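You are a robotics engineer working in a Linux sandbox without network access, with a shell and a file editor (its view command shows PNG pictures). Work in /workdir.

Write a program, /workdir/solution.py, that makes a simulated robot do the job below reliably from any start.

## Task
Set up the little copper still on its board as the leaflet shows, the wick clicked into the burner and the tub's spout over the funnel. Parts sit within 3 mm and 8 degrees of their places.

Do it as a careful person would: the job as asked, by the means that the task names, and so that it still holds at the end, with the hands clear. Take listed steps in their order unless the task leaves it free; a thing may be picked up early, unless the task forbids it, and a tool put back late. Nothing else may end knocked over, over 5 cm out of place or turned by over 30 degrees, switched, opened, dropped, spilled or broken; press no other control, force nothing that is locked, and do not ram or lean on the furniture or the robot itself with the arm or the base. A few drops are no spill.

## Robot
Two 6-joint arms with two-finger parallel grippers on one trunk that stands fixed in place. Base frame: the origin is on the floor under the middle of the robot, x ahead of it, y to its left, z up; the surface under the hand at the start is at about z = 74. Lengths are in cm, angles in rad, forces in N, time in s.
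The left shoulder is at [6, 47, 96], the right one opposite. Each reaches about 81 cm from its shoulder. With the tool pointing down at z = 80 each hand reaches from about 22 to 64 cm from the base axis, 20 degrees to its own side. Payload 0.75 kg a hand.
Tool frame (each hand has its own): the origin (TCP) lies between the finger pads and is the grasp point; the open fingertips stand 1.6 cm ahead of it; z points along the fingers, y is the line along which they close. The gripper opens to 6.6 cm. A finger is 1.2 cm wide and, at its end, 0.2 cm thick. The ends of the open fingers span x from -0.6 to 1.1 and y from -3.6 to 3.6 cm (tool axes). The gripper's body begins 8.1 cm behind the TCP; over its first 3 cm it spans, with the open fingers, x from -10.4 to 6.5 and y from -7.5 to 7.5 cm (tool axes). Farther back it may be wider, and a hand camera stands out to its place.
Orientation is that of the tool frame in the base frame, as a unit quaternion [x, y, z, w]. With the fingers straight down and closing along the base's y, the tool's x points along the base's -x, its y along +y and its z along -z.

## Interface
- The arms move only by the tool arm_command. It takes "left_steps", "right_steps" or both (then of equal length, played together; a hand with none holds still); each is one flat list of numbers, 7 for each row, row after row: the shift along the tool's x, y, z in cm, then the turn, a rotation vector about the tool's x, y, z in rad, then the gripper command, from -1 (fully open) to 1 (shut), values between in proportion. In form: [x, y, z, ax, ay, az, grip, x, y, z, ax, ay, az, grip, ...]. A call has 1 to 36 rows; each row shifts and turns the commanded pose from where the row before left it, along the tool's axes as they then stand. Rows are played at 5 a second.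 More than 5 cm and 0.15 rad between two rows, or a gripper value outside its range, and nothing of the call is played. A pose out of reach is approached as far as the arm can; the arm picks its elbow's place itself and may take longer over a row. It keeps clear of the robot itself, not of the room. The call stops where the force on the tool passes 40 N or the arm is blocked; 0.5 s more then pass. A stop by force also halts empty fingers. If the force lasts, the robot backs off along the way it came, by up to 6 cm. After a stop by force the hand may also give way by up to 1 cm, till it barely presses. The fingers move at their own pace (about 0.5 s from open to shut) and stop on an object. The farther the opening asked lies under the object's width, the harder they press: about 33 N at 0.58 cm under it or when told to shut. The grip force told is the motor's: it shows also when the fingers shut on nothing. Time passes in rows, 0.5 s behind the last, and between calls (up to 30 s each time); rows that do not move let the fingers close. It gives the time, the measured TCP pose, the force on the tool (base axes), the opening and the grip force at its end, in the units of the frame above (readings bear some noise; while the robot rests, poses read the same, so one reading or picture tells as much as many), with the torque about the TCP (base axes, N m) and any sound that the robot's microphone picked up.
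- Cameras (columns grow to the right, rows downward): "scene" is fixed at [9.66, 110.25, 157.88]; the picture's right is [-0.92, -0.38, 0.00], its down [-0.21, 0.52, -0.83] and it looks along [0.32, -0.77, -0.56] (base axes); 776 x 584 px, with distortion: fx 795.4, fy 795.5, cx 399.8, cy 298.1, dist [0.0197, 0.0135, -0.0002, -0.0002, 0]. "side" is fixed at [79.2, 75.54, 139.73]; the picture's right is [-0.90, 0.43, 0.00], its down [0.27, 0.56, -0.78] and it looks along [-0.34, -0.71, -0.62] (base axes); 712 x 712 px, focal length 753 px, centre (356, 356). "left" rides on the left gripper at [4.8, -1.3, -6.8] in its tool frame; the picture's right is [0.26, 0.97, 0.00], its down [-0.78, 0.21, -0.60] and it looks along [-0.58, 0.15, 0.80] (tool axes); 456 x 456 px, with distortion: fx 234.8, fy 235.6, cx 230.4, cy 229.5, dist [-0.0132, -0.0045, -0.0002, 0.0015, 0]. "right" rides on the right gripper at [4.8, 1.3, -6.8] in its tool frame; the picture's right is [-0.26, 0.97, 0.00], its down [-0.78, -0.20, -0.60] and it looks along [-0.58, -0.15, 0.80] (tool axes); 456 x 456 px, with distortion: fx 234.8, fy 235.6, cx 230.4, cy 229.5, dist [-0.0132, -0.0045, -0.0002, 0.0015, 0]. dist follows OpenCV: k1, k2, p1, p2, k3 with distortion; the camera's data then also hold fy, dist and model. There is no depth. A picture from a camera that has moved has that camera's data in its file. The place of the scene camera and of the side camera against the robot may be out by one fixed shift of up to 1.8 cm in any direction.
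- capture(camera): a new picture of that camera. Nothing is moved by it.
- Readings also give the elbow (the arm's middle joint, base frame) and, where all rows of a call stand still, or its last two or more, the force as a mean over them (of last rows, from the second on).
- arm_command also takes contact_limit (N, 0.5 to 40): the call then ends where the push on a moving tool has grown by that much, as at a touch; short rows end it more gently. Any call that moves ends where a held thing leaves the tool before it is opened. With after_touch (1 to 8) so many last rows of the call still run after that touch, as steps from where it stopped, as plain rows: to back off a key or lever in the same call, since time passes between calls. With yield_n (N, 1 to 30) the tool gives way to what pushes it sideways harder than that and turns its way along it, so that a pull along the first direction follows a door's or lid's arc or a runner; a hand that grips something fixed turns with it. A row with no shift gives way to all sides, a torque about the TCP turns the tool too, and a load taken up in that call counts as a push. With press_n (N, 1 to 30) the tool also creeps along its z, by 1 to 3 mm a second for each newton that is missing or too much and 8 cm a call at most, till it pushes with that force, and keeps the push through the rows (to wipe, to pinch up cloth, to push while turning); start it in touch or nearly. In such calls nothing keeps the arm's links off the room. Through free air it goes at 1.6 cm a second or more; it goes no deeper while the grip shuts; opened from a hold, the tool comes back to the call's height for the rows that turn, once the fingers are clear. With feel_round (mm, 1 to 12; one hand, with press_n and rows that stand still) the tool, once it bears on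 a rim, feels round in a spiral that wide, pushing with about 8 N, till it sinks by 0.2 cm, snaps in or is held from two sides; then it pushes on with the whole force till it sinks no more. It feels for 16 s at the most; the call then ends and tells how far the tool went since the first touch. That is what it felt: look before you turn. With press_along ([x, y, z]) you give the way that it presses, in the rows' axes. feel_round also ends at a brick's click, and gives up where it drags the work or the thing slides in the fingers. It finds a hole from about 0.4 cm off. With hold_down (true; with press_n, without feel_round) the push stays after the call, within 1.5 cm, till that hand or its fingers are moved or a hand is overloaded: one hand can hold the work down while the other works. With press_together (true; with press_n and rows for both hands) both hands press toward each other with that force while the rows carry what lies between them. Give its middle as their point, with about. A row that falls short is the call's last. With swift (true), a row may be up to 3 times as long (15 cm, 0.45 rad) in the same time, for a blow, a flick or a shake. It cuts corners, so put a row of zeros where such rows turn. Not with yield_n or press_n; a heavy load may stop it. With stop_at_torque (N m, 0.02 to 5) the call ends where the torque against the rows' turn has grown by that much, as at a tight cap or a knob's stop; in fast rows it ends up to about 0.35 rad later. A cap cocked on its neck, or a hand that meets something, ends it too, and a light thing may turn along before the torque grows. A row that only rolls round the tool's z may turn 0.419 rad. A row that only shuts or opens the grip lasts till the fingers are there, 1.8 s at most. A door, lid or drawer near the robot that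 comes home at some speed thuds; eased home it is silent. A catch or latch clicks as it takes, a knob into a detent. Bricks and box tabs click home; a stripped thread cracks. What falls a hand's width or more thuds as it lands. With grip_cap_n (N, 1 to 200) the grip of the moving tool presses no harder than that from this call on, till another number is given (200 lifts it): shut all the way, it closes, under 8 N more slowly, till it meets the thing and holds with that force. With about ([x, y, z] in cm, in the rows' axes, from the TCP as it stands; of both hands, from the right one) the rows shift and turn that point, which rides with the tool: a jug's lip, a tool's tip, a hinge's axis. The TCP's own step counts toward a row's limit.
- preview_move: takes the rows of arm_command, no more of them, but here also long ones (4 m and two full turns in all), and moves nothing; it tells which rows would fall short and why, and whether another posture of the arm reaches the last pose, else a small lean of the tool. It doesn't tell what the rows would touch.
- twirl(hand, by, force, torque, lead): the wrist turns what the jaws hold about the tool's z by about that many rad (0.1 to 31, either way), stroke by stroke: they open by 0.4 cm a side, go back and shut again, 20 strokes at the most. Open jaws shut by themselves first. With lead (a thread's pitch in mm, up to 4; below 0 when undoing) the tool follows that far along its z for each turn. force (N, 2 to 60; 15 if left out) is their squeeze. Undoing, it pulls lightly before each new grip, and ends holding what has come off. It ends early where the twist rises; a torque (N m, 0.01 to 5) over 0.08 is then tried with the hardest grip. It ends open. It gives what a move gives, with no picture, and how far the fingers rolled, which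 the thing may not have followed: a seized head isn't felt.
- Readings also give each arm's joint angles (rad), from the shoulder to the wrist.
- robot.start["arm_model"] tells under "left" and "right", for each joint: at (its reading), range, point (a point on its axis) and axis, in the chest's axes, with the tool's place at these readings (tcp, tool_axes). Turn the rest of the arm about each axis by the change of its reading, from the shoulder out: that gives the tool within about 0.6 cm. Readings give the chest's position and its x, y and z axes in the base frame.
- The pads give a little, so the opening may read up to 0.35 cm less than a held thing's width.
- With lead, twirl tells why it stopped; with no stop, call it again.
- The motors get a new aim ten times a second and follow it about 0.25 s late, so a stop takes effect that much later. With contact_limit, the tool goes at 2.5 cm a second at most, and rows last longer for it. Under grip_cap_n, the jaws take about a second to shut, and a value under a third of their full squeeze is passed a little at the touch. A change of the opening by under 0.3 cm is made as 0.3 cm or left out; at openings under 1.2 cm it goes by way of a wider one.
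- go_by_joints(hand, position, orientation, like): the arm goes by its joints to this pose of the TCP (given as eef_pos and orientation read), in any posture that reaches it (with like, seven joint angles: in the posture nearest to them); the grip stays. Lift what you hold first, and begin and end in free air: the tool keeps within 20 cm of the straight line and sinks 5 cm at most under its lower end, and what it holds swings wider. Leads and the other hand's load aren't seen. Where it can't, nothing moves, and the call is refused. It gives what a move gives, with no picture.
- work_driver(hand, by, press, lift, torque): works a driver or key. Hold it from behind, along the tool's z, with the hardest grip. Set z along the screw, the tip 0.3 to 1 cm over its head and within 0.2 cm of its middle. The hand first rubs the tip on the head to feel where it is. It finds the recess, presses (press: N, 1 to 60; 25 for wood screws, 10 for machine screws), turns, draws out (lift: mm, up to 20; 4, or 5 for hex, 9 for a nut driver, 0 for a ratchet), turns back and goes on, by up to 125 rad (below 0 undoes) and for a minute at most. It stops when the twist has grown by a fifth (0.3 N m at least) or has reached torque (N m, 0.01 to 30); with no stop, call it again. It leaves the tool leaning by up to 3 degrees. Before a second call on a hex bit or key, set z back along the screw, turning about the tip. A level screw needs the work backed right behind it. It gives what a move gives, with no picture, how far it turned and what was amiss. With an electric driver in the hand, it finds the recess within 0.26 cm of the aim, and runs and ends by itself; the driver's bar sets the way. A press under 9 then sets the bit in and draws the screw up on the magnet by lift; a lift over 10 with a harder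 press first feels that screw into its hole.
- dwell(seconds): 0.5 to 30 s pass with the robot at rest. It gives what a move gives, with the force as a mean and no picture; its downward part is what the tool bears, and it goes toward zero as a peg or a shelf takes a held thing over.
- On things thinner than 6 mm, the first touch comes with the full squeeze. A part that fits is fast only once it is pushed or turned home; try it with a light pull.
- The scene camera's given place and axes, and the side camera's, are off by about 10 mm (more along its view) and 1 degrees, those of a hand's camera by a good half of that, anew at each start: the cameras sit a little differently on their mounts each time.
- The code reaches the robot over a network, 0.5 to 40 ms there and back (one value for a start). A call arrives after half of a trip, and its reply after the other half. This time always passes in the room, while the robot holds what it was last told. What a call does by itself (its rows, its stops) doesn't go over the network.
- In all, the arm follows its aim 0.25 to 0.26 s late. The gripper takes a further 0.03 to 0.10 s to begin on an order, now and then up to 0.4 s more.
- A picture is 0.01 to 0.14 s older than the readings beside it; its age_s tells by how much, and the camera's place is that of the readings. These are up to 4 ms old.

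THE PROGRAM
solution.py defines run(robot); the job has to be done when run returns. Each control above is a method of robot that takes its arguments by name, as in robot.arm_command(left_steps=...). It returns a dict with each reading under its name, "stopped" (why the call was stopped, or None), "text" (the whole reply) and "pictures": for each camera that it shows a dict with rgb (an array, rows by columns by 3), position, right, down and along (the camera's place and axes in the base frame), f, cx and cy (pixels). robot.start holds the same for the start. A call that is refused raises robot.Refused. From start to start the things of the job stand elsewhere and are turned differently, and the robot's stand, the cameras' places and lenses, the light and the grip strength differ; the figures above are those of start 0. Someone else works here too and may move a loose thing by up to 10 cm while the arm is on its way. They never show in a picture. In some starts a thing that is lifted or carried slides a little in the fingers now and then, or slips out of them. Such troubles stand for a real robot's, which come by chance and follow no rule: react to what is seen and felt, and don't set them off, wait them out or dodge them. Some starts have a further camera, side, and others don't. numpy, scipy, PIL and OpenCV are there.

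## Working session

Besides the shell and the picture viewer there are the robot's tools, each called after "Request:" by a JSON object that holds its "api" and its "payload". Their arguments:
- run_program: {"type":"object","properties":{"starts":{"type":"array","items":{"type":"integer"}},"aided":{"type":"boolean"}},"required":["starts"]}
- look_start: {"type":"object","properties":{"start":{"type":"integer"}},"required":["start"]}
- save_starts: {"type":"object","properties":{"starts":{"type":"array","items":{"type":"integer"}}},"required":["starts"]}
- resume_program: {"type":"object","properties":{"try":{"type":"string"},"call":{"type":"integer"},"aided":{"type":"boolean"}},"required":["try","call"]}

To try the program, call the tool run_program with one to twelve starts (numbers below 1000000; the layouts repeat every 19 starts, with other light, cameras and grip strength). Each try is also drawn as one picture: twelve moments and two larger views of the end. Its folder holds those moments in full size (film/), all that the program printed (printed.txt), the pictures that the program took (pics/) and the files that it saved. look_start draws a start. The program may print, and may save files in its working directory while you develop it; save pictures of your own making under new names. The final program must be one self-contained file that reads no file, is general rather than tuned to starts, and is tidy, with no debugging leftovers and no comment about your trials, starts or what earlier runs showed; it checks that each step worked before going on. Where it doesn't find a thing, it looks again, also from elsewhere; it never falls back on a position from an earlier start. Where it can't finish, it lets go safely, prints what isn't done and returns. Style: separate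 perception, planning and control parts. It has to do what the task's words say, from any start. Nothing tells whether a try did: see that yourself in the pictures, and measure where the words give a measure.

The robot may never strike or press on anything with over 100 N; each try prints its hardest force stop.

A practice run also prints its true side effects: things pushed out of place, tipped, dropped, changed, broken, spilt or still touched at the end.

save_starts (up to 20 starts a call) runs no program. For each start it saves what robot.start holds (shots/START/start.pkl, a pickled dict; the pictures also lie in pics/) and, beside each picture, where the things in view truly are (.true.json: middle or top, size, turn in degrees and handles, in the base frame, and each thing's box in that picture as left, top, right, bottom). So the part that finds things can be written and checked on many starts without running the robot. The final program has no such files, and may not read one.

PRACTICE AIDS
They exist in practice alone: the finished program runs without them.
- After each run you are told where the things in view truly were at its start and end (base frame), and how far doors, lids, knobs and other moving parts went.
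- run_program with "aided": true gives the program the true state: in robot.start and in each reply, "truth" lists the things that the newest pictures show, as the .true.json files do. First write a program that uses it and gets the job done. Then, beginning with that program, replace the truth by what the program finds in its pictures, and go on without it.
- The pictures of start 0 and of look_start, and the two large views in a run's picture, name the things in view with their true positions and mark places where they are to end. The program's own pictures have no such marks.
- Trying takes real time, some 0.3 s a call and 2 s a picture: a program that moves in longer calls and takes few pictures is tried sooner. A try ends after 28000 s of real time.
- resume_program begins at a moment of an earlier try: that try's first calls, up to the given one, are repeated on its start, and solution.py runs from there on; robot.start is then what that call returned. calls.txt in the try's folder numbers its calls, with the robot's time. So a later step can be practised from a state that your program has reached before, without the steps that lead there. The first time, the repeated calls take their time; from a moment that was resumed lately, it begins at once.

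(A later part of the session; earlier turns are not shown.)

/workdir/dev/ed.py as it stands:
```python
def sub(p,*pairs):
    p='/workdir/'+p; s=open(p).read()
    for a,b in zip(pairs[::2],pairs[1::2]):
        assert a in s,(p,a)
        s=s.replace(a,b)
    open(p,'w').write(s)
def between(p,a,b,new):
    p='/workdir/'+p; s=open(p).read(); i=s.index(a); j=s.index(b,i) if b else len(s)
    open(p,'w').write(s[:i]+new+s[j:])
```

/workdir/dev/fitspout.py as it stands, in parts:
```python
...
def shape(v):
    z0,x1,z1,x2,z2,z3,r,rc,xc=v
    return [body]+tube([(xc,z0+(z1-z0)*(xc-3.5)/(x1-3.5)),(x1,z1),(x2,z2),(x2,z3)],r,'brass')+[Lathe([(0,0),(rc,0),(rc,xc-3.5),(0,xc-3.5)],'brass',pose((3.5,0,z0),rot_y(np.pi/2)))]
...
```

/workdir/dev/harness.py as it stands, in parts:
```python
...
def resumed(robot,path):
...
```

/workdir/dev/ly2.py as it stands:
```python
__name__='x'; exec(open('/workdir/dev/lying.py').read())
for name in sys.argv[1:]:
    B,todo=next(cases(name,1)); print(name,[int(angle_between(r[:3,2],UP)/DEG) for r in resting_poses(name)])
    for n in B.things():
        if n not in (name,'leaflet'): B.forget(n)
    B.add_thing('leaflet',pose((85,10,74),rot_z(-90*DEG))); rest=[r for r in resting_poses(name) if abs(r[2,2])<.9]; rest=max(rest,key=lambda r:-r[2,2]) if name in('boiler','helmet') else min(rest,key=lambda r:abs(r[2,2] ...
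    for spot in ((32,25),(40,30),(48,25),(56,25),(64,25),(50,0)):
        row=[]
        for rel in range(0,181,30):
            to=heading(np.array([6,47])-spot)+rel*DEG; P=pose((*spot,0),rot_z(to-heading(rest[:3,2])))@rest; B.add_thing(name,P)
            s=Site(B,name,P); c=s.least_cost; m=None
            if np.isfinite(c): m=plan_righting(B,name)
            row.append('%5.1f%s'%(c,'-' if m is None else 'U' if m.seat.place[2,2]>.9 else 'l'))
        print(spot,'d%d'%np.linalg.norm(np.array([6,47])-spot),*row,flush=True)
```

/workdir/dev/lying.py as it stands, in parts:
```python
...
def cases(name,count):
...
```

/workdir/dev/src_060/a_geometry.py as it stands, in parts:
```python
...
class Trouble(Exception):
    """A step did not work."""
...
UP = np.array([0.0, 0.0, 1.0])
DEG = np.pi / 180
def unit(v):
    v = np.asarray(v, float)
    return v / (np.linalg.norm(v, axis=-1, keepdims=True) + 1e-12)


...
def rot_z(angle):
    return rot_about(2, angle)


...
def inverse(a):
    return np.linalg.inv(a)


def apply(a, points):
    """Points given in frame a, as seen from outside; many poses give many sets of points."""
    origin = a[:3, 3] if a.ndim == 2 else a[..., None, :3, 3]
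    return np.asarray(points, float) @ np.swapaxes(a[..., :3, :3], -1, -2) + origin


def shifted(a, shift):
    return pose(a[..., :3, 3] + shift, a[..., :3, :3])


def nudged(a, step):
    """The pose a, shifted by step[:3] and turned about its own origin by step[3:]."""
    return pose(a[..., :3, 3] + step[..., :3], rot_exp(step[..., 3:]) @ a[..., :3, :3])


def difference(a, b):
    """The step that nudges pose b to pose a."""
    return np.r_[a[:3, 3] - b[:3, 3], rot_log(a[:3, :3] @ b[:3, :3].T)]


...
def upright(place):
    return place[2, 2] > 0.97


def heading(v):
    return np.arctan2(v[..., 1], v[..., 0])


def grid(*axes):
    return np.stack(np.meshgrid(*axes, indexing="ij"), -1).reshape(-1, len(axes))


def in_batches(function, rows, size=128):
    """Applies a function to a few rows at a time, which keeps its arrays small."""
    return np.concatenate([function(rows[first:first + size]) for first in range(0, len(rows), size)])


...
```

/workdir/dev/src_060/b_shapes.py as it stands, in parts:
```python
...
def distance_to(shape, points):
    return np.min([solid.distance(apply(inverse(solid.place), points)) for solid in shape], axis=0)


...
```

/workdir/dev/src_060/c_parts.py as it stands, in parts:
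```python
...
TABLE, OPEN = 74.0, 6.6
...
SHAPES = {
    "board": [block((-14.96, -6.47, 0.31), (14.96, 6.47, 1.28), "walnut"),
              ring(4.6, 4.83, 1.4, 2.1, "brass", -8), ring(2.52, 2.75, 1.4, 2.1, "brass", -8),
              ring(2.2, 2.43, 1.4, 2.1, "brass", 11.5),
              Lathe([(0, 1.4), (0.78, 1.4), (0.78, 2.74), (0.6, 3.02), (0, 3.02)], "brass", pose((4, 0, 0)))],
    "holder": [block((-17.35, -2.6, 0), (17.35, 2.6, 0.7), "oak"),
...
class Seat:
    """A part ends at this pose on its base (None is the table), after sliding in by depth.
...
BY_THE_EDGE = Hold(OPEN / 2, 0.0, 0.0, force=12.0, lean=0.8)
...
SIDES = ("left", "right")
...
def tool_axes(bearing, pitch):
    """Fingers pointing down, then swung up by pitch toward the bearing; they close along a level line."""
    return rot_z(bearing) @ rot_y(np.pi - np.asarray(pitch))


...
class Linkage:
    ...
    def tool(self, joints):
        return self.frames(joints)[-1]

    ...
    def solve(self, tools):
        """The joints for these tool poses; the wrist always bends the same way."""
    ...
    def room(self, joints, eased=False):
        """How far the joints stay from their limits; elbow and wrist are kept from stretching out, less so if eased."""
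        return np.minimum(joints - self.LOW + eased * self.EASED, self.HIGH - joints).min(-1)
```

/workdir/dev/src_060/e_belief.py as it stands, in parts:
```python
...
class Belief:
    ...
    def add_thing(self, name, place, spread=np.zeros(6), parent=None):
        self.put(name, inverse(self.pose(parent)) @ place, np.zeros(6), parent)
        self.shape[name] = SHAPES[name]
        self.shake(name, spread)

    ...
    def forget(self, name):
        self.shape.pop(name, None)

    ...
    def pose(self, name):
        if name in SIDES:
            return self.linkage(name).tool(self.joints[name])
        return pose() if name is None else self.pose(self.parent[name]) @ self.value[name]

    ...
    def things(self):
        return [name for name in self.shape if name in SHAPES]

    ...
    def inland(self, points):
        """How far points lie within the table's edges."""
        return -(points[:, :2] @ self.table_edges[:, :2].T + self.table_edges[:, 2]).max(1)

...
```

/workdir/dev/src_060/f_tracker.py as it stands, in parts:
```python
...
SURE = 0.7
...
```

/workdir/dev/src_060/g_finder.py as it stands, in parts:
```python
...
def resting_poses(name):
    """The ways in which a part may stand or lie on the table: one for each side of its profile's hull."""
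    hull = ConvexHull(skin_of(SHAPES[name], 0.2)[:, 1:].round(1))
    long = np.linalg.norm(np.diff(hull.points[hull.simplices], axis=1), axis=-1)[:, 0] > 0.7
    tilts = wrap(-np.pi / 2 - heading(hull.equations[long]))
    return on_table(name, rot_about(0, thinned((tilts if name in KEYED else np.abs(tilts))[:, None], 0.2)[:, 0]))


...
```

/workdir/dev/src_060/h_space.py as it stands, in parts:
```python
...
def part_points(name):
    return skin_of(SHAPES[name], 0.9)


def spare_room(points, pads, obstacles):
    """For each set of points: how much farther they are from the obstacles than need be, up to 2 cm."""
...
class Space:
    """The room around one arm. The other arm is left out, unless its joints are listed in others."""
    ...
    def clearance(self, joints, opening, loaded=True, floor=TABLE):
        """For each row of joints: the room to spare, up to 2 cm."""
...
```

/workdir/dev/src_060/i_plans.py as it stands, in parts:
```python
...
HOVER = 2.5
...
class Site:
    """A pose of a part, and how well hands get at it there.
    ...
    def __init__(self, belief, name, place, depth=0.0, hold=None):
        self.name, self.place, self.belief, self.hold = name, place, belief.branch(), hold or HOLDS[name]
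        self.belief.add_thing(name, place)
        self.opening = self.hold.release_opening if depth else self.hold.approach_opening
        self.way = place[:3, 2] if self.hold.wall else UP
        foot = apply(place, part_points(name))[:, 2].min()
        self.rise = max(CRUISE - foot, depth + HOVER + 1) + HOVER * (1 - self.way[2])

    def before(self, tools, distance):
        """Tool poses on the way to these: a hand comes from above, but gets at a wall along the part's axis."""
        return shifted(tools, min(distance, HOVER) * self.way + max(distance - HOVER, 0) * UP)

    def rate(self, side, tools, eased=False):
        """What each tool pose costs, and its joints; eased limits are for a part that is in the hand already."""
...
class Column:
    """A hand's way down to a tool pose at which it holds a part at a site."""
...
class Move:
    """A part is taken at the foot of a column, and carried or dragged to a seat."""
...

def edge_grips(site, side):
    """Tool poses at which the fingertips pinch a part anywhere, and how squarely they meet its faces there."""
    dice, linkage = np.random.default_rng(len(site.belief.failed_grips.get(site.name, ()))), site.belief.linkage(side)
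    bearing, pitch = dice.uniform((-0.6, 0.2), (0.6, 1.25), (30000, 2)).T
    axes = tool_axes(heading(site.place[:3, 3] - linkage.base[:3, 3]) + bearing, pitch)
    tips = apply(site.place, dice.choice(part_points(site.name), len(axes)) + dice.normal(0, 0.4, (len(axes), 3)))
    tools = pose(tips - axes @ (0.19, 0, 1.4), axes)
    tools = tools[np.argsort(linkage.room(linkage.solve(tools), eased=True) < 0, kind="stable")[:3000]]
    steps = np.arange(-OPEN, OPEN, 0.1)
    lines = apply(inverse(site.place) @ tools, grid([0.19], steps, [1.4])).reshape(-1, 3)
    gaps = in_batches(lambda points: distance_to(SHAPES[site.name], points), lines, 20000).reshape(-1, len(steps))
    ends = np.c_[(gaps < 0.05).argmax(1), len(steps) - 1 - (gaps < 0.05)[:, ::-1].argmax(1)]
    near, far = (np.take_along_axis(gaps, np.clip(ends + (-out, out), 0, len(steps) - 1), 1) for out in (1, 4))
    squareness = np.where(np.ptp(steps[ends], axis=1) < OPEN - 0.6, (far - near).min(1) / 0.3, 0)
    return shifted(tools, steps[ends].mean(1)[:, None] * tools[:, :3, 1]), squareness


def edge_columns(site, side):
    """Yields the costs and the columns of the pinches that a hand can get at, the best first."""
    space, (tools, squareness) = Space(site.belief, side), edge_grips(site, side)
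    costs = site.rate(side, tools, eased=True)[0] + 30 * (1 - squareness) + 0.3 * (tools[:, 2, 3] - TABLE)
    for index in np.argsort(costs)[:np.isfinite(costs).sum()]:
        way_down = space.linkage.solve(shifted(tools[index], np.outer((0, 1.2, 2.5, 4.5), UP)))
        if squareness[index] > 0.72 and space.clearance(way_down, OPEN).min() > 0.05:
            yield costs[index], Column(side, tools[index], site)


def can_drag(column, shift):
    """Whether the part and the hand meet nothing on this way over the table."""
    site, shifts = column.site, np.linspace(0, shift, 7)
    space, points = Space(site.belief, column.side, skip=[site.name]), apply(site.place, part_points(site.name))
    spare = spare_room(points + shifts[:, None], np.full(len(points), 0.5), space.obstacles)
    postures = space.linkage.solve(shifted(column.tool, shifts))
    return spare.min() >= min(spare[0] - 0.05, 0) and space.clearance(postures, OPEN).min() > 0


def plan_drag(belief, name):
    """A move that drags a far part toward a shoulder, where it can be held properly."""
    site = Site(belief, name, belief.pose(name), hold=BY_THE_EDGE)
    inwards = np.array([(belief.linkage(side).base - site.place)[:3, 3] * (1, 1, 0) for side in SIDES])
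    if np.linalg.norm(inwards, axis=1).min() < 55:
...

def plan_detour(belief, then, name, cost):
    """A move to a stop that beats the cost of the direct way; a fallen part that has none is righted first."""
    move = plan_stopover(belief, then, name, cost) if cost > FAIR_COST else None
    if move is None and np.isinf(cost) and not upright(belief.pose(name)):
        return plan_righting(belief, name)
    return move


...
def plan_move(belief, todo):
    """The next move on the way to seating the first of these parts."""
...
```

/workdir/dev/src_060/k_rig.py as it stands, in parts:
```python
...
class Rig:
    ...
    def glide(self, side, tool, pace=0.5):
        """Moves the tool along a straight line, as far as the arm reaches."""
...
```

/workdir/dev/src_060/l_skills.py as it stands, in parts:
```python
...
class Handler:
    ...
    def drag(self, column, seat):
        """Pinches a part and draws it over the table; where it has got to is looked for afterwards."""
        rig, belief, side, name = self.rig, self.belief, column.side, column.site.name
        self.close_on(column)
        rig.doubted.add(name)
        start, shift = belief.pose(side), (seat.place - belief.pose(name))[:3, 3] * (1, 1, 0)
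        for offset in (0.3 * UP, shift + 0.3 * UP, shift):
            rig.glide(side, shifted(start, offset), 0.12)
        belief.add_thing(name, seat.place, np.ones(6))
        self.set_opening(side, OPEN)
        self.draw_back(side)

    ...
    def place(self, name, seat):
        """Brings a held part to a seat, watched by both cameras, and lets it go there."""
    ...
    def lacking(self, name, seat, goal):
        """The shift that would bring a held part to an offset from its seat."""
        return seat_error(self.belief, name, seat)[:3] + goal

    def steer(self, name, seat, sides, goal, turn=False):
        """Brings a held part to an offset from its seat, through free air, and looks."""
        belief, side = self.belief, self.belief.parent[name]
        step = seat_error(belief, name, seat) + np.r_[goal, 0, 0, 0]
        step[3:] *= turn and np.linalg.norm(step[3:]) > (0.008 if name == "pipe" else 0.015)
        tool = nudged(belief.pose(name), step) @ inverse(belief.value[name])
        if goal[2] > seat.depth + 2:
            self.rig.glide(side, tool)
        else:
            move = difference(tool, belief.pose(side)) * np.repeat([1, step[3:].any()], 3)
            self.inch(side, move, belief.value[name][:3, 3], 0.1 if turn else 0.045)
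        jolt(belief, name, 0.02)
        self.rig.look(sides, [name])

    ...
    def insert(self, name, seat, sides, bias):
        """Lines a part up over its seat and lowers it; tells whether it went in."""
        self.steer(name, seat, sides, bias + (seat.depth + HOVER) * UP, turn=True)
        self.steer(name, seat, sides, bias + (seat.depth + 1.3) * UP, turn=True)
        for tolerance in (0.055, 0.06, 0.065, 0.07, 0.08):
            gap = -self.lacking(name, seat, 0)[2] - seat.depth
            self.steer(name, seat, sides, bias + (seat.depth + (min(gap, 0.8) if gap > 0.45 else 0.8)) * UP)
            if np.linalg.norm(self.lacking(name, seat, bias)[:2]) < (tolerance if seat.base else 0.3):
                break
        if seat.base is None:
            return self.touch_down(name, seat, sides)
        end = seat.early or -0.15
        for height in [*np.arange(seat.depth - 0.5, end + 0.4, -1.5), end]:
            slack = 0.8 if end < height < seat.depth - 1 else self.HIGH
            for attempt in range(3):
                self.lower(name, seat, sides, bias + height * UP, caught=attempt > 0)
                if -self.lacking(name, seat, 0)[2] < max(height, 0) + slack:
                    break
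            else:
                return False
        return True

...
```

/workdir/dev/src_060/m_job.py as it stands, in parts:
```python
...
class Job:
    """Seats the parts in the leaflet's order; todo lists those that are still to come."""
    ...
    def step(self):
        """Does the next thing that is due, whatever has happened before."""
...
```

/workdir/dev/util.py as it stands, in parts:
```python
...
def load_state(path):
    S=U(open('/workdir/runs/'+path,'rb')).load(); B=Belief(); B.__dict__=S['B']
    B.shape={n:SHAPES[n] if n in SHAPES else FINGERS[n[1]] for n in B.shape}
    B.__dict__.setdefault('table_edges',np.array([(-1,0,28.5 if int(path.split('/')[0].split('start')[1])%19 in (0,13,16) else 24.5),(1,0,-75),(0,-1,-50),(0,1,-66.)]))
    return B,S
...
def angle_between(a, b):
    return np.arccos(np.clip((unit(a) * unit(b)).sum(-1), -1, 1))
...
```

```bash
cd /workdir && cat src/a_geometry.py; grep -n "def \|^class " src/b_shapes.py src/e_belief.py src/f_tracker.py; cp -r src dev/src_060
```

```text
"""Sets up the little copper still on its board.

Perception fits the edges of the kit's shapes to the hand cameras' pictures; one Kalman filter keeps the things' poses
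together with the arms' and the cameras' errors. Planning picks for each part a hand, a grip, if need be a stop on the
way, and a view from which the other hand's camera watches it go in. Control moves the soft arms in small steps, looks
after each one, and reports what did not work; the job then finds the things again and goes on from what it sees.
"""

from collections import Counter
from contextlib import contextmanager, suppress
from copy import copy
from dataclasses import dataclass, replace
from functools import cache, cached_property
from itertools import combinations, islice, product, takewhile

import cv2
import numpy as np
from scipy.sparse.csgraph import dijkstra
from scipy.spatial import ConvexHull, cKDTree
from scipy.spatial.transform import Rotation


class Trouble(Exception):
    """A step did not work."""


class NoWay(Trouble):
    """There is no free route."""


# =====================================================================================
# Geometry (cm, rad; a pose is a 4 x 4 matrix, a twist is [shift, turn] about the origin)
# =====================================================================================

UP = np.array([0.0, 0.0, 1.0])
DEG = np.pi / 180


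def unit(v):
    v = np.asarray(v, float)
    return v / (np.linalg.norm(v, axis=-1, keepdims=True) + 1e-12)


def wrap(angle):
    return (angle + np.pi) % (2 * np.pi) - np.pi


def rot_about(axis, angle):
    """Turns about x, y or z (axis 0, 1 or 2), one for each angle."""
    i, j = (axis + 1) % 3, (axis + 2) % 3
    result = np.zeros(np.shape(angle) + (3, 3))
    result[..., axis, axis] = 1
    result[..., i, i] = result[..., j, j] = np.cos(angle)
    result[..., j, i] = np.sin(angle)
    result[..., i, j] = -result[..., j, i]
    return result


def rot_y(angle):
    return rot_about(1, angle)


def rot_z(angle):
    return rot_about(2, angle)


def skew(v):
    return np.array([[0, -v[2], v[1]], [v[2], 0, -v[0]], [-v[1], v[0], 0]])


def rot_exp(v):
    return Rotation.from_rotvec(v).as_matrix()


def rot_log(rotation):
    return Rotation.from_matrix(rotation).as_rotvec()


def rot_onto(axis, start=UP):
    """The shortest turn that takes the direction start to the direction axis."""
    axis, start = unit(axis), unit(start)
    cross = np.cross(start, axis)
    if np.linalg.norm(cross) < 1e-9:
        return np.eye(3) if axis @ start > 0 else rot_y(np.pi)
    return rot_exp(unit(cross) * np.arctan2(np.linalg.norm(cross), axis @ start))


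def pose(position=(0, 0, 0), rotation=np.eye(3)):
    result = np.zeros(np.broadcast_shapes(np.shape(position)[:-1], np.shape(rotation)[:-2]) + (4, 4))
    result[..., :3, :3], result[..., :3, 3], result[..., 3, 3] = rotation, position, 1
    return result


def inverse(a):
    return np.linalg.inv(a)


def apply(a, points):
    """Points given in frame a, as seen from outside; many poses give many sets of points."""
    origin = a[:3, 3] if a.ndim == 2 else a[..., None, :3, 3]
    return np.asarray(points, float) @ np.swapaxes(a[..., :3, :3], -1, -2) + origin


def shifted(a, shift):
    return pose(a[..., :3, 3] + shift, a[..., :3, :3])


def nudged(a, step):
    """The pose a, shifted by step[:3] and turned about its own origin by step[3:]."""
    return pose(a[..., :3, 3] + step[..., :3], rot_exp(step[..., 3:]) @ a[..., :3, :3])


def difference(a, b):
    """The step that nudges pose b to pose a."""
    return np.r_[a[:3, 3] - b[:3, 3], rot_log(a[:3, :3] @ b[:3, :3].T)]


def adjoint(origin, axes=None):
    """Maps a step about origin, given in these axes, to a twist."""
    axes = np.eye(3) if axes is None else axes
    result = np.zeros((6, 6))
    result[:3, :3] = result[3:, 3:] = axes
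    result[:3, 3:] = skew(origin) @ axes
    return result


def upright(place):
    return place[2, 2] > 0.97


def heading(v):
    return np.arctan2(v[..., 1], v[..., 0])


def grid(*axes):
    return np.stack(np.meshgrid(*axes, indexing="ij"), -1).reshape(-1, len(axes))


def in_batches(function, rows, size=128):
    """Applies a function to a few rows at a time, which keeps its arrays small."""
    return np.concatenate([function(rows[first:first + size]) for first in range(0, len(rows), size)])


def spaced(points, spacing):
    """Marks some of the points, the earlier ones first, no two of them nearer than spacing (or each one's own)."""
    keep, tree = np.ones(len(points), bool), cKDTree(points)
    for index, radius in enumerate(np.broadcast_to(spacing, len(points))):
        if keep[index]:
            keep[[other for other in tree.query_ball_point(points[index], radius) if other > index]] = False
    return keep


def thinned(points, spacing):
    return points[spaced(points, spacing)]
src/b_shapes.py:7:class Lathe:
src/b_shapes.py:10:    def __init__(self, outline, paint, place=None, rims=True, flanks=True):
src/b_shapes.py:22:    def edges(self, eye, spacing):
src/b_shapes.py:56:    def hit(self, eye, rays):
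src/b_shapes.py:76:    def distance(self, points):
src/b_shapes.py:85:    def skin(self, spacing):
src/b_shapes.py:95:class Convex:
src/b_shapes.py:98:    def __init__(self, corners, paint, lines=(), place=None):
src/b_shapes.py:106:    def edges(self, eye, spacing):
src/b_shapes.py:117:    def hit(self, eye, rays):
src/b_shapes.py:124:    def distance(self, points):
src/b_shapes.py:127:    def skin(self, spacing):
src/b_shapes.py:135:def block(low, high, paint, place=None):
src/b_shapes.py:141:def ring(inner, outer, low, high, paint, x=0.0):
src/b_shapes.py:145:def tube(path, radius, paint):
src/b_shapes.py:152:def distance_to(shape, points):
src/b_shapes.py:156:def cast(solids, eye, rays):
src/b_shapes.py:169:def skin_of(shape, spacing):
src/b_shapes.py:173:def placed(shape, place):
src/e_belief.py:7:class Belief:
src/e_belief.py:15:    def __init__(self):
src/e_belief.py:20:    def branch(self):
src/e_belief.py:26:    def adopt(self, other):
src/e_belief.py:29:    def put(self, name, value, spread, parent=None):
src/e_belief.py:38:    def loosen(self, name, spread, axes=np.eye(6)):
src/e_belief.py:41:    def add_arm(self, side, joints, mount):
src/e_belief.py:48:    def shake(self, name, spread):
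src/e_belief.py:52:    def add_thing(self, name, place, spread=np.zeros(6), parent=None):
src/e_belief.py:57:    def move_arm(self, side, joints, width):
src/e_belief.py:70:    def recall(self, picture):
src/e_belief.py:75:    def forget(self, name):
src/e_belief.py:78:    def hand_over(self, name, parent):
src/e_belief.py:86:    def linkage(self, side):
src/e_belief.py:90:    def pose(self, name):
src/e_belief.py:95:    def chain(self, name):
src/e_belief.py:99:    def root(self, name):
src/e_belief.py:103:    def things(self):
src/e_belief.py:106:    def bodies(self):
src/e_belief.py:115:    def inland(self, points):
src/e_belief.py:119:    def solids(self, skip=()):
src/e_belief.py:123:    def slopes(self, name):
src/e_belief.py:136:    def relative(self, name, other):
src/e_belief.py:140:    def learn(self, slopes, noise, weights, pull):
src/f_tracker.py:3:class Fit:
src/f_tracker.py:13:    def __init__(self, belief, picture, names):
src/f_tracker.py:39:    def _outline(self, steps):
src/f_tracker.py:44:    def _search(self):
src/f_tracker.py:64:    def _refine(self, blur):
src/f_tracker.py:74:    def _information(self, weight):
src/f_tracker.py:78:    def commit(self, least=0.6):
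src/f_tracker.py:90:def jolt(belief, name, size):
src/f_tracker.py:100:def fit_in_turn(belief, pictures, names):
src/f_tracker.py:109:def agreement(fits, name):
src/f_tracker.py:116:def track(belief, pictures, watched):
src/f_tracker.py:143:def calibrate(belief, pictures):
src/f_tracker.py:147:    def attempt(shift):
```

```bash
cd /workdir && time python dev/ly2.py tub trivet 2>&1 | tail -20
```

```text
tub [90, 0, 90, 179]
(32, 25) d34   inf-   inf-   inf-   inf-   3.5U   5.8U   inf-
(40, 30) d38   inf-   inf-   inf-   3.5U   3.4U   inf-   inf-
(48, 25) d47   9.9U   inf-   3.7U   3.5U   inf-   inf-   inf-
(56, 25) d54   9.1U   3.9U   3.7U   6.0U   inf-   inf-   inf-
(64, 25) d62   9.5U   3.9U   3.7U   inf-   inf-   inf-   inf-
(50, 0) d64   9.6U   4.6U   3.9U   8.7U   4.4U   3.8U   inf-
trivet [90, 0, 179]
(32, 25) d34   inf-   inf-   inf-   inf-   3.2U   3.2U   3.9U
(40, 30) d38   inf-   inf-   inf-   2.3U   3.2U   4.1U   inf-
(48, 25) d47   6.2U   inf-   2.4U   2.3U   5.2U   inf-   inf-
(56, 25) d54   5.9U   2.8U   2.5U   3.5U   inf-   inf-   inf-
(64, 25) d62   6.1U   2.6U   2.3U   7.5U   inf-   inf-   inf-
(50, 0) d64   6.6U   4.0U   3.5U   6.7U   2.6U   2.4U   7.9U
real	0m24.396s
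user	0m45.633s
sys	0m0.402s
```

```bash
cd /workdir && python - <<'F'
exec(open('dev/ed.py').read())
sub('src/i_plans.py',
'''        self.way = place[:3, 2] if self.hold.wall else UP
''','''        overhang = max(-place[2, 2], 0) * (name == "boiler")
        self.way = place[:3, 2] if self.hold.wall else unit(UP + 0.9 * overhang * place[:3, 2])
''',
'''        """Tool poses on the way to these: a hand comes from above, but gets at a wall along the part's axis."""''',
'''        """Tool poses on the way to these: from above, but along the axis to a wall, and aslant under an overhang."""''')
F
time python dev/ly2.py boiler 2>&1 | tail -20; cat dev/load.py
```

```text
boiler [0, 90, 123, 33, 179, 68]
(32, 25) d34   inf-   inf-   inf-   inf-   5.3U   3.9U   3.9U
(40, 30) d38   inf-   inf-   inf-   2.7U   3.2U   4.4U   5.3U
(48, 25) d47   8.7l   3.3U   2.7U   2.9U   inf-   inf-   inf-
(56, 25) d54  11.4l   3.1U   2.6U   6.4U   inf-   inf-   inf-
(64, 25) d62   inf-   2.7U   3.5U   inf-   inf-   inf-   inf-
(50, 0) d64   inf-   2.6U   2.6U  10.5l   3.6U   3.6U   inf-
import glob,sys,pickle,os,time
for _f in sorted(glob.glob('/workdir/src/*.py')):
    exec(compile(open(_f).read(),_f,'exec'))
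np.set_printoptions(precision=1,suppress=True,linewidth=170)
real	2m4.231s
user	3m43.455s
sys	0m2.861s
```

```bash
cd /workdir && python - <<'F'
exec(open('dev/ed.py').read())
between('src/i_plans.py','def edge_grips(','def plan_detour(','''def edge_grips(site, side):
    """Tool poses at which the fingertips pinch a part anywhere, and how squarely they meet its faces there."""
    dice, linkage = np.random.default_rng(len(site.belief.failed_grips.get(site.name, ()))), site.belief.linkage(side)
    axes = tool_axes(*dice.uniform((-np.pi, 0), (np.pi, 1.25), (150000, 2)).T)
    tips = apply(site.place, dice.choice(part_points(site.name), len(axes)) + dice.normal(0, 0.4, (len(axes), 3)))
    tools = pose(tips - axes @ (0.19, 0, 1.4), axes)
    tools = tools[np.argsort(linkage.room(linkage.solve(tools), eased=True) < 0, kind="stable")[:12000]]
    steps = np.arange(-OPEN, OPEN, 0.1)
    lines = apply(inverse(site.place) @ tools, grid([0.19], steps, [1.4])).reshape(-1, 3)
    gaps = in_batches(lambda points: distance_to(SHAPES[site.name], points), lines, 20000).reshape(-1, len(steps))
    ends = np.c_[(gaps < 0.05).argmax(1), len(steps) - 1 - (gaps < 0.05)[:, ::-1].argmax(1)]
    near, far = (np.take_along_axis(gaps, np.clip(ends + (-out, out), 0, len(steps) - 1), 1) for out in (1, 4))
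    squareness = np.where(np.ptp(steps[ends], axis=1) < OPEN - 0.6, (far - near).min(1) / 0.3, 0)
    return shifted(tools, steps[ends].mean(1)[:, None] * tools[:, :3, 1]), squareness


def edge_columns(site, side):
    """Yields the costs and the columns of the pinches that a hand can get at, the best first."""
    space, (tools, squareness) = Space(site.belief, side), edge_grips(site, side)
    tools, squareness = tools[squareness > 0.62], squareness[squareness > 0.62]
    costs = site.rate(side, tools, eased=True)[0] + 30 * (1 - squareness) + 0.3 * (tools[:, 2, 3] - TABLE)
    for index in np.argsort(costs)[:np.isfinite(costs).sum()]:
        way_down = space.linkage.solve(site.before(tools[index], np.array((0, 1.2, 2.5, 4.5))))
        if space.clearance(way_down, OPEN).min() > 0.05:
            yield costs[index], Column(side, tools[index], site)


def drag_motions(start, goal):
    """The motions that take a part over the table from one pose to another, step by step."""
    return nudged(start, np.linspace(0, difference(goal, start), 9)) @ inverse(start)


def can_drag(column, goal):
    """Whether the arm can follow the part to this pose, and neither meets anything on the way."""
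    site, motions = column.site, drag_motions(column.site.place, goal)
    space, points = Space(site.belief, column.side, skip=[site.name]), apply(motions @ site.place, part_points(site.name))
    postures = space.linkage.solve(motions @ column.tool)
    if space.linkage.room(postures, eased=True).min() < 0.03 or np.abs(np.diff(postures, axis=0)).max() > 0.6:
        return False
    spare = np.minimum(spare_room(points, np.full(points.shape[1], 0.5), space.obstacles),
                       site.belief.inland(points.reshape(-1, 3)).reshape(len(points), -1).min(1) - 1.5)
    return spare.min() >= min(spare[0] - 0.05, 0) and space.clearance(postures, OPEN).min() > 0


def drag_goals(belief, name):
    """Yields poses for a part that no hand can hold: those at which one can, the nearest first; then any farther in."""
    place = belief.pose(name)
    middle = apply(place, part_points(name)).mean(0)
    steps = grid((0, -5, 5), (0, -5, 5), np.array([0] if upright(place) else [0, -35, 35, -70, 70, -105, 105]) * DEG)
    for x, y, turn in steps[np.argsort(np.linalg.norm(steps * (1, 1, 5), axis=1))[1:]]:
        goal = pose(middle + (x, y, 0), rot_z(turn)) @ shifted(place, -middle)
        if Site(belief, name, goal).least_cost < 4.5:
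            yield goal
    inwards = np.array([(belief.linkage(side).base - place)[:3, 3] * (1, 1, 0) for side in SIDES])
    inward = min(inwards, key=np.linalg.norm)
    ways = sorted(product((9, 6, 3.5), np.arange(-60, 61, 20) * DEG), key=lambda way: -way[0] * np.cos(way[1]))
    for length, turn in ways if np.linalg.norm(inward) > 55 else ():
        yield shifted(place, length * rot_z(turn) @ unit(inward))


def plan_drag(belief, name):
    """A move that drags or turns a part by its edge, toward where it can be held properly."""
    site = Site(belief, name, belief.pose(name), hold=BY_THE_EDGE)
    pinches = sorted((pinch for side in SIDES for pinch in islice(edge_columns(site, side), 8)), key=lambda pair: pair[0])
    return next((Move(name, column, Seat(None, goal), dragged=True) for goal in (drag_goals(belief, name) if pinches else ())
                 for _, column in pinches if can_drag(column, goal)), None)


''')
sub('src/i_plans.py','''        return shifted(tools, min(distance, HOVER) * self.way + max(distance - HOVER, 0) * UP)''',
'''        return shifted(tools, np.multiply.outer(np.minimum(distance, HOVER), self.way - UP) + np.multiply.outer(distance, UP))''')
F
grep -n "def inland" -A3 src/e_belief.py
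cat > dev/ly3.py <<'F'
__name__='x'; exec(open('/workdir/dev/lying.py').read())
for name in sys.argv[1:]:
    B,todo=next(cases(name,1))
    for n in B.things():
        if n not in (name,'leaflet'): B.forget(n)
    B.add_thing('leaflet',pose((85,10,74),rot_z(-90*DEG))); rest=[r for r in resting_poses(name) if abs(r[2,2])<.9]; rest=max(rest,key=lambda r:-r[2,2]) if name in('boiler','helmet') else min(rest,key=lambda r:abs(r[2,2]))
    for spot in ((34,25),(48,25),(62,25)):
        for rel in (0,45,135,180):
            to=heading(np.array([6,47])-spot)+rel*DEG; P=pose((*spot,0),rot_z(to-heading(rest[:3,2])))@rest; B.add_thing(name,P)
            if np.isfinite(Site(B,name,P).least_cost): continue
            t=time.time(); site=Site(B,name,P,hold=BY_THE_EDGE); ps=list(islice(edge_columns(site,'left'),8)); t1=time.time()-t
            m=plan_drag(B,name)
            print(name,spot,rel,'pinches',[round(float(c),1) for c,_ in ps],'%.0fs %.0fs'%(t1,time.time()-t),m and ('at',apply(inverse(P)@m.column.tool,(0,0,1.4)),m.column.side,int(angle_between(-m.column.tool[:3,2],UP)/DEG),difference(m.seat.place,P)*[1,1,1,57,57,57]),flush=True)
F
export OMP_NUM_THREADS=1 OPENBLAS_NUM_THREADS=1; (python dev/ly3.py tub trivet > /tmp/a.txt 2>&1 &) ; python dev/ly3.py boiler; sleep 20; cat /tmp/a.txt
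```

```text
115:    def inland(self, points):
116-        """How far points lie within the table's edges."""
117-        return -(points[:, :2] @ self.table_edges[:, :2].T + self.table_edges[:, 2]).max(1)
118-
boiler (34, 25) 0 pinches [10.0, 10.0, 10.2, 11.5, 12.1, 12.2, 12.3, 12.3] 3s 8s ('at', array([-0.8 ,  3.76,  2.29]), 'left', 22, array([ -3.21,  -0.95,   0.  ,  -0.  ,  -0.  , -69.64]))
boiler (34, 25) 45 pinches [9.4, 9.8, 10.4, 12.2, 12.4, 12.4, 12.6, 12.6] 3s 9s ('at', array([-1.19,  3.38,  2.38]), 'left', 14, array([ 2.78,  2.51,  0.  ,  0.  ,  0.  , 69.64]))
boiler (48, 25) 135 pinches [9.1, 10.0, 11.7, 11.8, 11.8, 12.1, 12.1, 12.4] 3s 8s ('at', array([-2.91,  2.48,  2.41]), 'left', 11, array([ -3.24,  -0.01,   0.  ,   0.  ,  -0.  , -34.82]))
boiler (48, 25) 180 pinches [9.0, 9.4, 10.2, 10.3, 10.6, 11.9, 11.9, 11.9] 3s 9s ('at', array([2.43, 2.78, 2.32]), 'left', 31, array([ -2.02,   1.52,   0.  ,   0.  ,   0.  , -69.64]))
boiler (62, 25) 0 pinches [5.8, 6.7, 7.0, 7.1, 9.2, 9.7, 9.8, 10.1] 3s 7s ('at', array([-2.32, -0.68,  8.53]), 'left', 39, array([ -1.11,  -1.36,   0.  ,  -0.  ,  -0.  , -34.82]))
boiler (62, 25) 135 pinches [12.1, 12.1, 12.1, 12.2, 12.5, 12.5, 12.5, 12.6] 3s 8s ('at', array([-3.39,  1.63,  1.65]), 'left', 17, array([ -1.72,  -0.68,   0.  ,   0.  ,  -0.  , -69.64]))
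boiler (62, 25) 180 pinches [12.7, 13.0, 13.0, 13.1, 13.1, 13.1, 13.1, 13.2] 3s 9s ('at', array([3.69, 0.81, 1.59]), 'left', 45, array([-8.34,  3.39,  0.  ,  0.  ,  0.  ,  0.  ]))
tub (34, 25) 0 pinches [3.1, 3.2, 4.0, 4.8, 5.1, 5.3, 5.6, 5.8] 4s 11s ('at', array([ 5.02, -0.06,  1.78]), 'left', 14, array([ -1.61,   4.01,   0.  ,   0.  ,  -0.  , -34.82]))
tub (34, 25) 45 pinches [3.1, 3.5, 3.5, 3.7, 3.8, 4.0, 4.3, 4.4] 4s 12s ('at', array([ 6.7 , -0.11,  1.59]), 'left', 30, array([  3.16,  -3.09,   0.  ,   0.  ,  -0.  , -69.64]))
tub (34, 25) 180 pinches [3.0, 3.3, 4.6, 4.9, 4.9, 5.5, 5.6, 5.7] 4s 10s ('at', array([ 5.38, -0.06,  1.73]), 'left', 14, array([-5.75, -1.73,  0.  , -0.  ,  0.  , 34.82]))
tub (48, 25) 45 pinches [2.7, 3.0, 3.3, 3.4, 3.4, 4.2, 4.2, 4.2] 3s 10s ('at', array([ 6.3 , -0.11,  1.69]), 'left', 48, array([-1.01,  1.6 ,  0.  , -0.  , -0.  , 34.82]))
tub (48, 25) 135 pinches [2.8, 3.1, 3.5, 3.8, 4.0, 4.1, 4.1, 4.1] 3s 10s ('at', array([4.8 , 0.03, 1.74]), 'left', 34, array([ -3.11,  -0.09,   0.  ,  -0.  ,   0.  , -34.82]))
tub (48, 25) 180 pinches [2.4, 2.9, 2.9, 3.1, 3.2, 3.6, 3.7, 3.8] 3s 11s ('at', array([7.5 , 0.07, 1.23]), 'left', 14, array([-4.7 , -3.59,  0.  ,  0.  , -0.  , 69.64]))
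tub (62, 25) 135 pinches [2.5, 2.7, 2.8, 2.9, 3.0, 3.1, 3.1, 3.3] 4s 11s ('at', array([ 5.12, -0.19,  1.78]), 'left', 22, array([ -1.51,  -0.88,   0.  ,   0.  ,  -0.  , -69.64]))
```

```bash
cd /workdir && cat /tmp/a.txt | tail -12; python - <<'F'
exec(open('dev/ed.py').read())
between('src/l_skills.py','''        start, shift = belief.pose(side), (seat.place''','''        belief.add_thing(name, seat.place, np.ones(6))''','''        tools = drag_motions(column.site.place, seat.place) @ belief.pose(side)
        for tool in (*shifted(tools, 0.3 * UP), tools[-1]):
            rig.glide(side, tool, 0.12)
''')
sub('src/l_skills.py','''"""Pinches a part and draws it over the table; where''','''"""Pinches a part and draws or turns it on the table; where''')
F
sed -n 85,143p src/f_tracker.py; grep -n "SURE" src/*.py
```

```text
tub (34, 25) 0 pinches [3.1, 3.2, 4.0, 4.8, 5.1, 5.3, 5.6, 5.8] 4s 11s ('at', array([ 5.02, -0.06,  1.78]), 'left', 14, array([ -1.61,   4.01,   0.  ,   0.  ,  -0.  , -34.82]))
tub (34, 25) 45 pinches [3.1, 3.5, 3.5, 3.7, 3.8, 4.0, 4.3, 4.4] 4s 12s ('at', array([ 6.7 , -0.11,  1.59]), 'left', 30, array([  3.16,  -3.09,   0.  ,   0.  ,  -0.  , -69.64]))
tub (34, 25) 180 pinches [3.0, 3.3, 4.6, 4.9, 4.9, 5.5, 5.6, 5.7] 4s 10s ('at', array([ 5.38, -0.06,  1.73]), 'left', 14, array([-5.75, -1.73,  0.  , -0.  ,  0.  , 34.82]))
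tub (48, 25) 45 pinches [2.7, 3.0, 3.3, 3.4, 3.4, 4.2, 4.2, 4.2] 3s 10s ('at', array([ 6.3 , -0.11,  1.69]), 'left', 48, array([-1.01,  1.6 ,  0.  , -0.  , -0.  , 34.82]))
tub (48, 25) 135 pinches [2.8, 3.1, 3.5, 3.8, 4.0, 4.1, 4.1, 4.1] 3s 10s ('at', array([4.8 , 0.03, 1.74]), 'left', 34, array([ -3.11,  -0.09,   0.  ,  -0.  ,   0.  , -34.82]))
tub (48, 25) 180 pinches [2.4, 2.9, 2.9, 3.1, 3.2, 3.6, 3.7, 3.8] 3s 11s ('at', array([7.5 , 0.07, 1.23]), 'left', 14, array([-4.7 , -3.59,  0.  ,  0.  , -0.  , 69.64]))
tub (62, 25) 135 pinches [2.5, 2.7, 2.8, 2.9, 3.0, 3.1, 3.1, 3.3] 4s 11s ('at', array([ 5.12, -0.19,  1.78]), 'left', 22, array([ -1.51,  -0.88,   0.  ,   0.  ,  -0.  , -69.64]))
tub (62, 25) 180 pinches [6.8, 8.0, 8.2, 8.5, 8.5, 8.5, 8.7, 8.7] 4s 12s ('at', array([ 0.02, -2.21,  0.72]), 'left', 21, array([ -2.63,   0.62,   0.  ,   0.  ,   0.  , 104.46]))

SURE = 0.7
JOLT = np.array([1, 1, 1, 0.25, 0.25, 0.25])


def jolt(belief, name, size):
    """Allows for a thing having moved by about size; what it rests on keeps it from sinking."""
    slant, freedom = abs(belief.pose(name)[2, 2]), np.ones(6)
    if belief.parent[name] in SHAPES:
        freedom = (1, 1, 0.15, 0.5, 0.5, 1)
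    elif belief.parent[name] is None and not 0.04 < slant < 0.998:
        freedom = (1, 1, 0, 0, 0, 0.4 if slant > 0.5 else 2)
    belief.shake(name, size * JOLT * freedom)


def fit_in_turn(belief, pictures, names):
    """Teaches the belief what each of the pictures shows of a group of things."""
    fits = []
    for picture in pictures:
        fits.append(Fit(belief, picture, names))
        fits[-1].commit(SURE)
    return fits


def agreement(fits, name):
    """A thing's mean score over the pictures that show it, the tub's with its spout's; 1 if none does."""
    shown = [(fit.scores[key], min(fit.counts[key], 80)) for fit in fits
             for key in [name] + ["spout"] * (name == "tub") if key in fit.scores]
    return np.average(np.array(shown)[:, 0], weights=np.array(shown)[:, 1]) if shown else 1.0


def track(belief, pictures, watched):
    """Follows the things near the cameras, group by group; returns the best score of each that shows.

    The watched things come last, and are also sought farther from where they are believed to be.
    """
    groups, scores = {}, {}
    for name in belief.things():
        nearest = min(np.linalg.norm(belief.pose(name)[:3, 3] - picture.told[:3, 3]) for picture in pictures)
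        if name != "leaflet" and nearest < 42:
            groups.setdefault(belief.root(name), []).append(name)
    for names in sorted(groups.values(), key=lambda names: (any(name in watched for name in names), -len(names))):
        best = fit_in_turn(belief.branch(), pictures, names)
        for name, size in product([name for name in names if name in watched], (0.25, 0.9)):
            to_beat = max(agreement(best, name) + 0.07 + 0.05 * size, SURE)
            if to_beat < 0.96:
                trial = belief.branch()
                jolt(trial, name, size)
                clearest_first = [fit.picture for fit in sorted(best, key=lambda fit: -fit.counts.get(name, 0))]
                fits = fit_in_turn(trial, clearest_first, names)
                if agreement(fits, name) > to_beat and any(name in fit.scores for fit in fits):
                    best = fits
        belief.adopt(best[0].belief)
        for fit in best:
            scores.update({name: max(score, scores.get(name, 0)) for name, score in fit.scores.items()})
    return scores


def calibrate(belief, pictures):
src/f_tracker.py:86:SURE = 0.7
src/f_tracker.py:105:        fits[-1].commit(SURE)
src/f_tracker.py:129:            to_beat = max(agreement(best, name) + 0.07 + 0.05 * size, SURE)
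src/f_tracker.py:154:            if marks[-1] > SURE:
src/k_rig.py:44:                        if scores.get(name, 0) < (SURE if name in self.doubted else 0.5)}
src/l_skills.py:41:        if max(shown, default=not must_show) < SURE:
src/l_skills.py:122:            seen = scores.get(name, 0) >= SURE and (name != "tub" or scores.get("spout", 1) > 0.6)
```

```bash
cd /workdir && python - <<'F'
exec(open('dev/ed.py').read())
sub('src/l_skills.py',
'''        if max(shown, default=not must_show) < SURE:''','''        if max(shown, default=not must_show) < SURE - 0.1 * (name == "wick"):''',
'''        tool = nudged(belief.pose(name), step) @ inverse(belief.value[name])
''','''        tool, linkage = nudged(belief.pose(name), step) @ inverse(belief.value[name]), belief.linkage(side)
        if linkage.room(linkage.solve(tool), eased=True) < -0.1:
            raise Trouble(f"the {name} cannot be lined up as it is held")
''',
'''                if -self.lacking(name, seat, 0)[2] < max(height, 0) + slack:
''','''                lack = self.lacking(name, seat, bias)
                if np.linalg.norm(lack[:2]) > 0.45:
                    return False
                if -lack[2] < max(height, 0) + slack:
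''')
F
cat /tmp/a.txt | tail -7
cat > /tmp/p.py <<'F'
exec(open('/workdir/dev/util.py').read())
B,S=load_state('067_start453/state_277.pkl'); print(S['job']['todo'],S['doubted'],B.pose('boiler'),{n:B.pose(n)[:3,3] for n in B.things()})
t=time.time(); m=plan_move(B,S['job']['todo']); print(m.name,m.dragged,m.column.side,m.seat.place,time.time()-t, apply(inverse(B.pose('boiler'))@m.column.tool,(0,0,1.4)))
F
python /tmp/p.py; grep -n "STATE" runs/067_start453/log.txt | tail -12
```

```text
tub (48, 25) 135 pinches [2.8, 3.1, 3.5, 3.8, 4.0, 4.1, 4.1, 4.1] 3s 10s ('at', array([4.8 , 0.03, 1.74]), 'left', 34, array([ -3.11,  -0.09,   0.  ,  -0.  ,   0.  , -34.82]))
tub (48, 25) 180 pinches [2.4, 2.9, 2.9, 3.1, 3.2, 3.6, 3.7, 3.8] 3s 11s ('at', array([7.5 , 0.07, 1.23]), 'left', 14, array([-4.7 , -3.59,  0.  ,  0.  , -0.  , 69.64]))
tub (62, 25) 135 pinches [2.5, 2.7, 2.8, 2.9, 3.0, 3.1, 3.1, 3.3] 4s 11s ('at', array([ 5.12, -0.19,  1.78]), 'left', 22, array([ -1.51,  -0.88,   0.  ,   0.  ,  -0.  , -69.64]))
tub (62, 25) 180 pinches [6.8, 8.0, 8.2, 8.5, 8.5, 8.5, 8.7, 8.7] 4s 12s ('at', array([ 0.02, -2.21,  0.72]), 'left', 21, array([ -2.63,   0.62,   0.  ,   0.  ,   0.  , 104.46]))
trivet (34, 25) 0 pinches [2.3, 2.4, 2.5, 2.6, 2.7, 2.9, 2.9, 3.0] 2s 5s ('at', array([-3.48, -1.9 ,  3.05]), 'left', 28, array([ -1.46,  -1.01,   0.  ,  -0.  ,  -0.  , -34.82]))
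trivet (34, 25) 45 pinches [3.0, 3.2, 3.4, 3.5, 3.7, 3.7, 3.8, 3.8] 2s 6s ('at', array([4.38, 0.52, 0.53]), 'left', 7, array([-2.28,  2.5 ,  0.  , -0.  , -0.  , 69.64]))
trivet (48, 25) 180 pinches [1.8, 1.8, 2.3, 2.3, 2.5, 2.6, 2.7, 2.8] 2s 6s ('at', array([ 2.55, -2.87,  3.05]), 'left', 41, array([ 0.46, -3.35,  0.  ,  0.  , -0.  , 69.64]))
['boiler', 'sieve', 'helmet', 'flask', 'funnel', 'pillar', 'tub', 'coil', 'pipe', 'thermometer'] {'boiler'} [[-0.68  0.41  0.62 59.6 ]
 [ 0.74  0.37  0.56 45.42]
 [-0.    0.83 -0.55 81.13]
 [ 0.    0.    0.    1.  ]] {'holder': array([37.26,  6.42, 74.01]), 'pipe': array([37.66,  3.39, 74.99]), 'board': array([56.56,  9.74, 74.01]), 'leaflet': array([76.32,  7.37, 74.  ]), 'boiler': array([59.6 , 45.42, 81.13]), 'tub': array([ 64.58, -18.99,  74.  ]), 'trivet': array([59.96,  2.5 , 75.42]), 'pillar': array([ 54.61, -35.09,  74.  ]), 'coil': array([ 43.09, -30.85,  73.99]), 'helmet': array([58.51, 55.79, 73.99]), 'burner': array([60.04,  2.61, 75.43]), 'flask': array([ 45.17, -20.61,  73.99]), 'thermometer': array([38.45, 14.09, 74.85]), 'sieve': array([40.85, 54.76, 74.01]), 'funnel': array([ 47.79, -12.73,  74.01]), 'wick': array([60.01,  2.63, 77.2 ])}
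boiler True left [[-0.92 -0.21 -0.32 62.87]
 [-0.38  0.51  0.77 39.68]
 [-0.    0.83 -0.55 81.13]
 [ 0.    0.    0.    1.  ]] 10.102201223373413 [2.5  3.02 2.31]
217: 480.7 c308  STATE 308 ['boiler'] MB 278
224: 501.3 c312  STATE 312 ['boiler'] MB 278
235: 553.9 c334  STATE 334 ['boiler'] MB 278
242: 573.0 c338  STATE 338 ['boiler'] MB 278
249: 591.9 c342  STATE 342 ['boiler'] MB 278
260: 649.1 c364  STATE 364 ['boiler'] MB 278
267: 668.7 c368  STATE 368 ['boiler'] MB 278
274: 687.9 c372  STATE 372 ['boiler'] MB 278
285: 735.6 c394  STATE 394 ['boiler'] MB 278
292: 755.4 c398  STATE 398 ['boiler'] MB 278
299: 775.1 c402  STATE 402 ['boiler'] MB 278
310: 825.5 c424  STATE 424 ['boiler'] MB 278
```

```bash
cd /workdir && cat > solution.py <<'F'
exec(open('/workdir/dev/harness.py').read())
@guarded
def run(robot):
    job=resumed(robot,'067_start453/state_277.pkl'); job.MOST_TROUBLES=5; job.todo=job.todo[:1]
    job.inspect=lambda:None
    job.run()
F
```

```text
(no output)
```

Request:
{"api": "resume_program", "payload": {"try": "067_start453", "call": 277, "aided": true}}

```text
start 453: the program ran to its end; ended at 402 s after 2 calls; force stops 0; side effects: none; picture: runs/068_start453/film.png
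truly, at the start (base frame, cm): still board middle [56.6, 9.8, 75.5], turned 116.0 degrees; spirit burner middle [49.4, 48.5, 75.3], turned -119.0 degrees; iron trivet middle [35.4, 35.7, 77.1], turned -172.0 degrees; copper boiler middle [56.8, 35.4, 78.4], turned 86.0 degrees; mash sieve middle [41.2, 54.3, 75.6], turned 139.0 degrees; copper helmet middle [58.6, 55.5, 77.3], turned -107.0 degrees; oak pillar middle [54.5, -35.0, 78.3], turned -109.0 degrees; cooling tub middle [63.8, -17.0, 77.9], turned 111.0 degrees; copper coil middle [43.1, -30.6, 78.2], turned -119.0 degrees; swan neck pipe middle [37.8, 3.4, 79.5], turned -83.0 degrees; dial thermometer middle [38.6, 14.1, 76.5], turned 94.0 degrees; blue flask middle [45.1, -20.5, 76.8], turned -9.0 degrees; small funnel middle [47.8, -12.6, 75.5], turned 135.0 degrees; wick plug middle [68.3, 31.7, 75.0], turned 155.0 degrees; pipe holder middle [37.4, 6.4, 76.5], turned -83.0 degrees
truly, at the end (base frame, cm): still board middle [56.6, 9.8, 75.5], turned 115.0 degrees; spirit burner middle [60.0, 2.6, 76.7], turned 125.0 degrees; iron trivet middle [59.9, 2.5, 78.5], turned 33.0 degrees; copper boiler middle [62.5, 47.8, 78.6], turned 157.0 degrees; mash sieve middle [41.2, 54.3, 75.6], turned 139.0 degrees; copper helmet middle [58.6, 55.5, 77.3], turned -107.0 degrees; oak pillar middle [54.5, -35.0, 78.3], turned -109.0 degrees; cooling tub middle [63.8, -17.0, 77.9], turned 111.0 degrees; copper coil middle [43.1, -30.6, 78.2], turned -119.0 degrees; swan neck pipe middle [37.8, 3.4, 79.5], turned -83.0 degrees; dial thermometer middle [38.6, 14.1, 76.5], turned 94.0 degrees; blue flask middle [45.1, -20.5, 76.8], turned -9.0 degrees; small funnel middle [47.8, -12.6, 75.5], turned 135.0 degrees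; wick plug middle [60.0, 2.6, 78.4], turned 152.0 degrees; pipe holder middle [37.4, 6.4, 76.5], turned -83.0 degrees
A step did not work: Can't get local object 'run.<locals>.<lambda>'
A step did not work: Can't get local object 'run.<locals>.<lambda>'
A step did not work: Can't get local object 'run.<locals>.<lambda>'
A step did not work: Can't get local object 'run.<locals>.<lambda>'
A step did not work: Can't get local object 'run.<locals>.<lambda>'
A step did not work: Can't get local object 'run.<locals>.<lambda>'
Not done: boiler
```

```bash
cd /workdir && cat > solution.py <<'F'
exec(open('/workdir/dev/harness.py').read())
Job.inspect=lambda s:None
@guarded
def run(robot):
    job=resumed(robot,'067_start453/state_277.pkl'); job.MOST_TROUBLES=5; job.todo=job.todo[:1]
    job.run()
F
```

```text
(no output)
```

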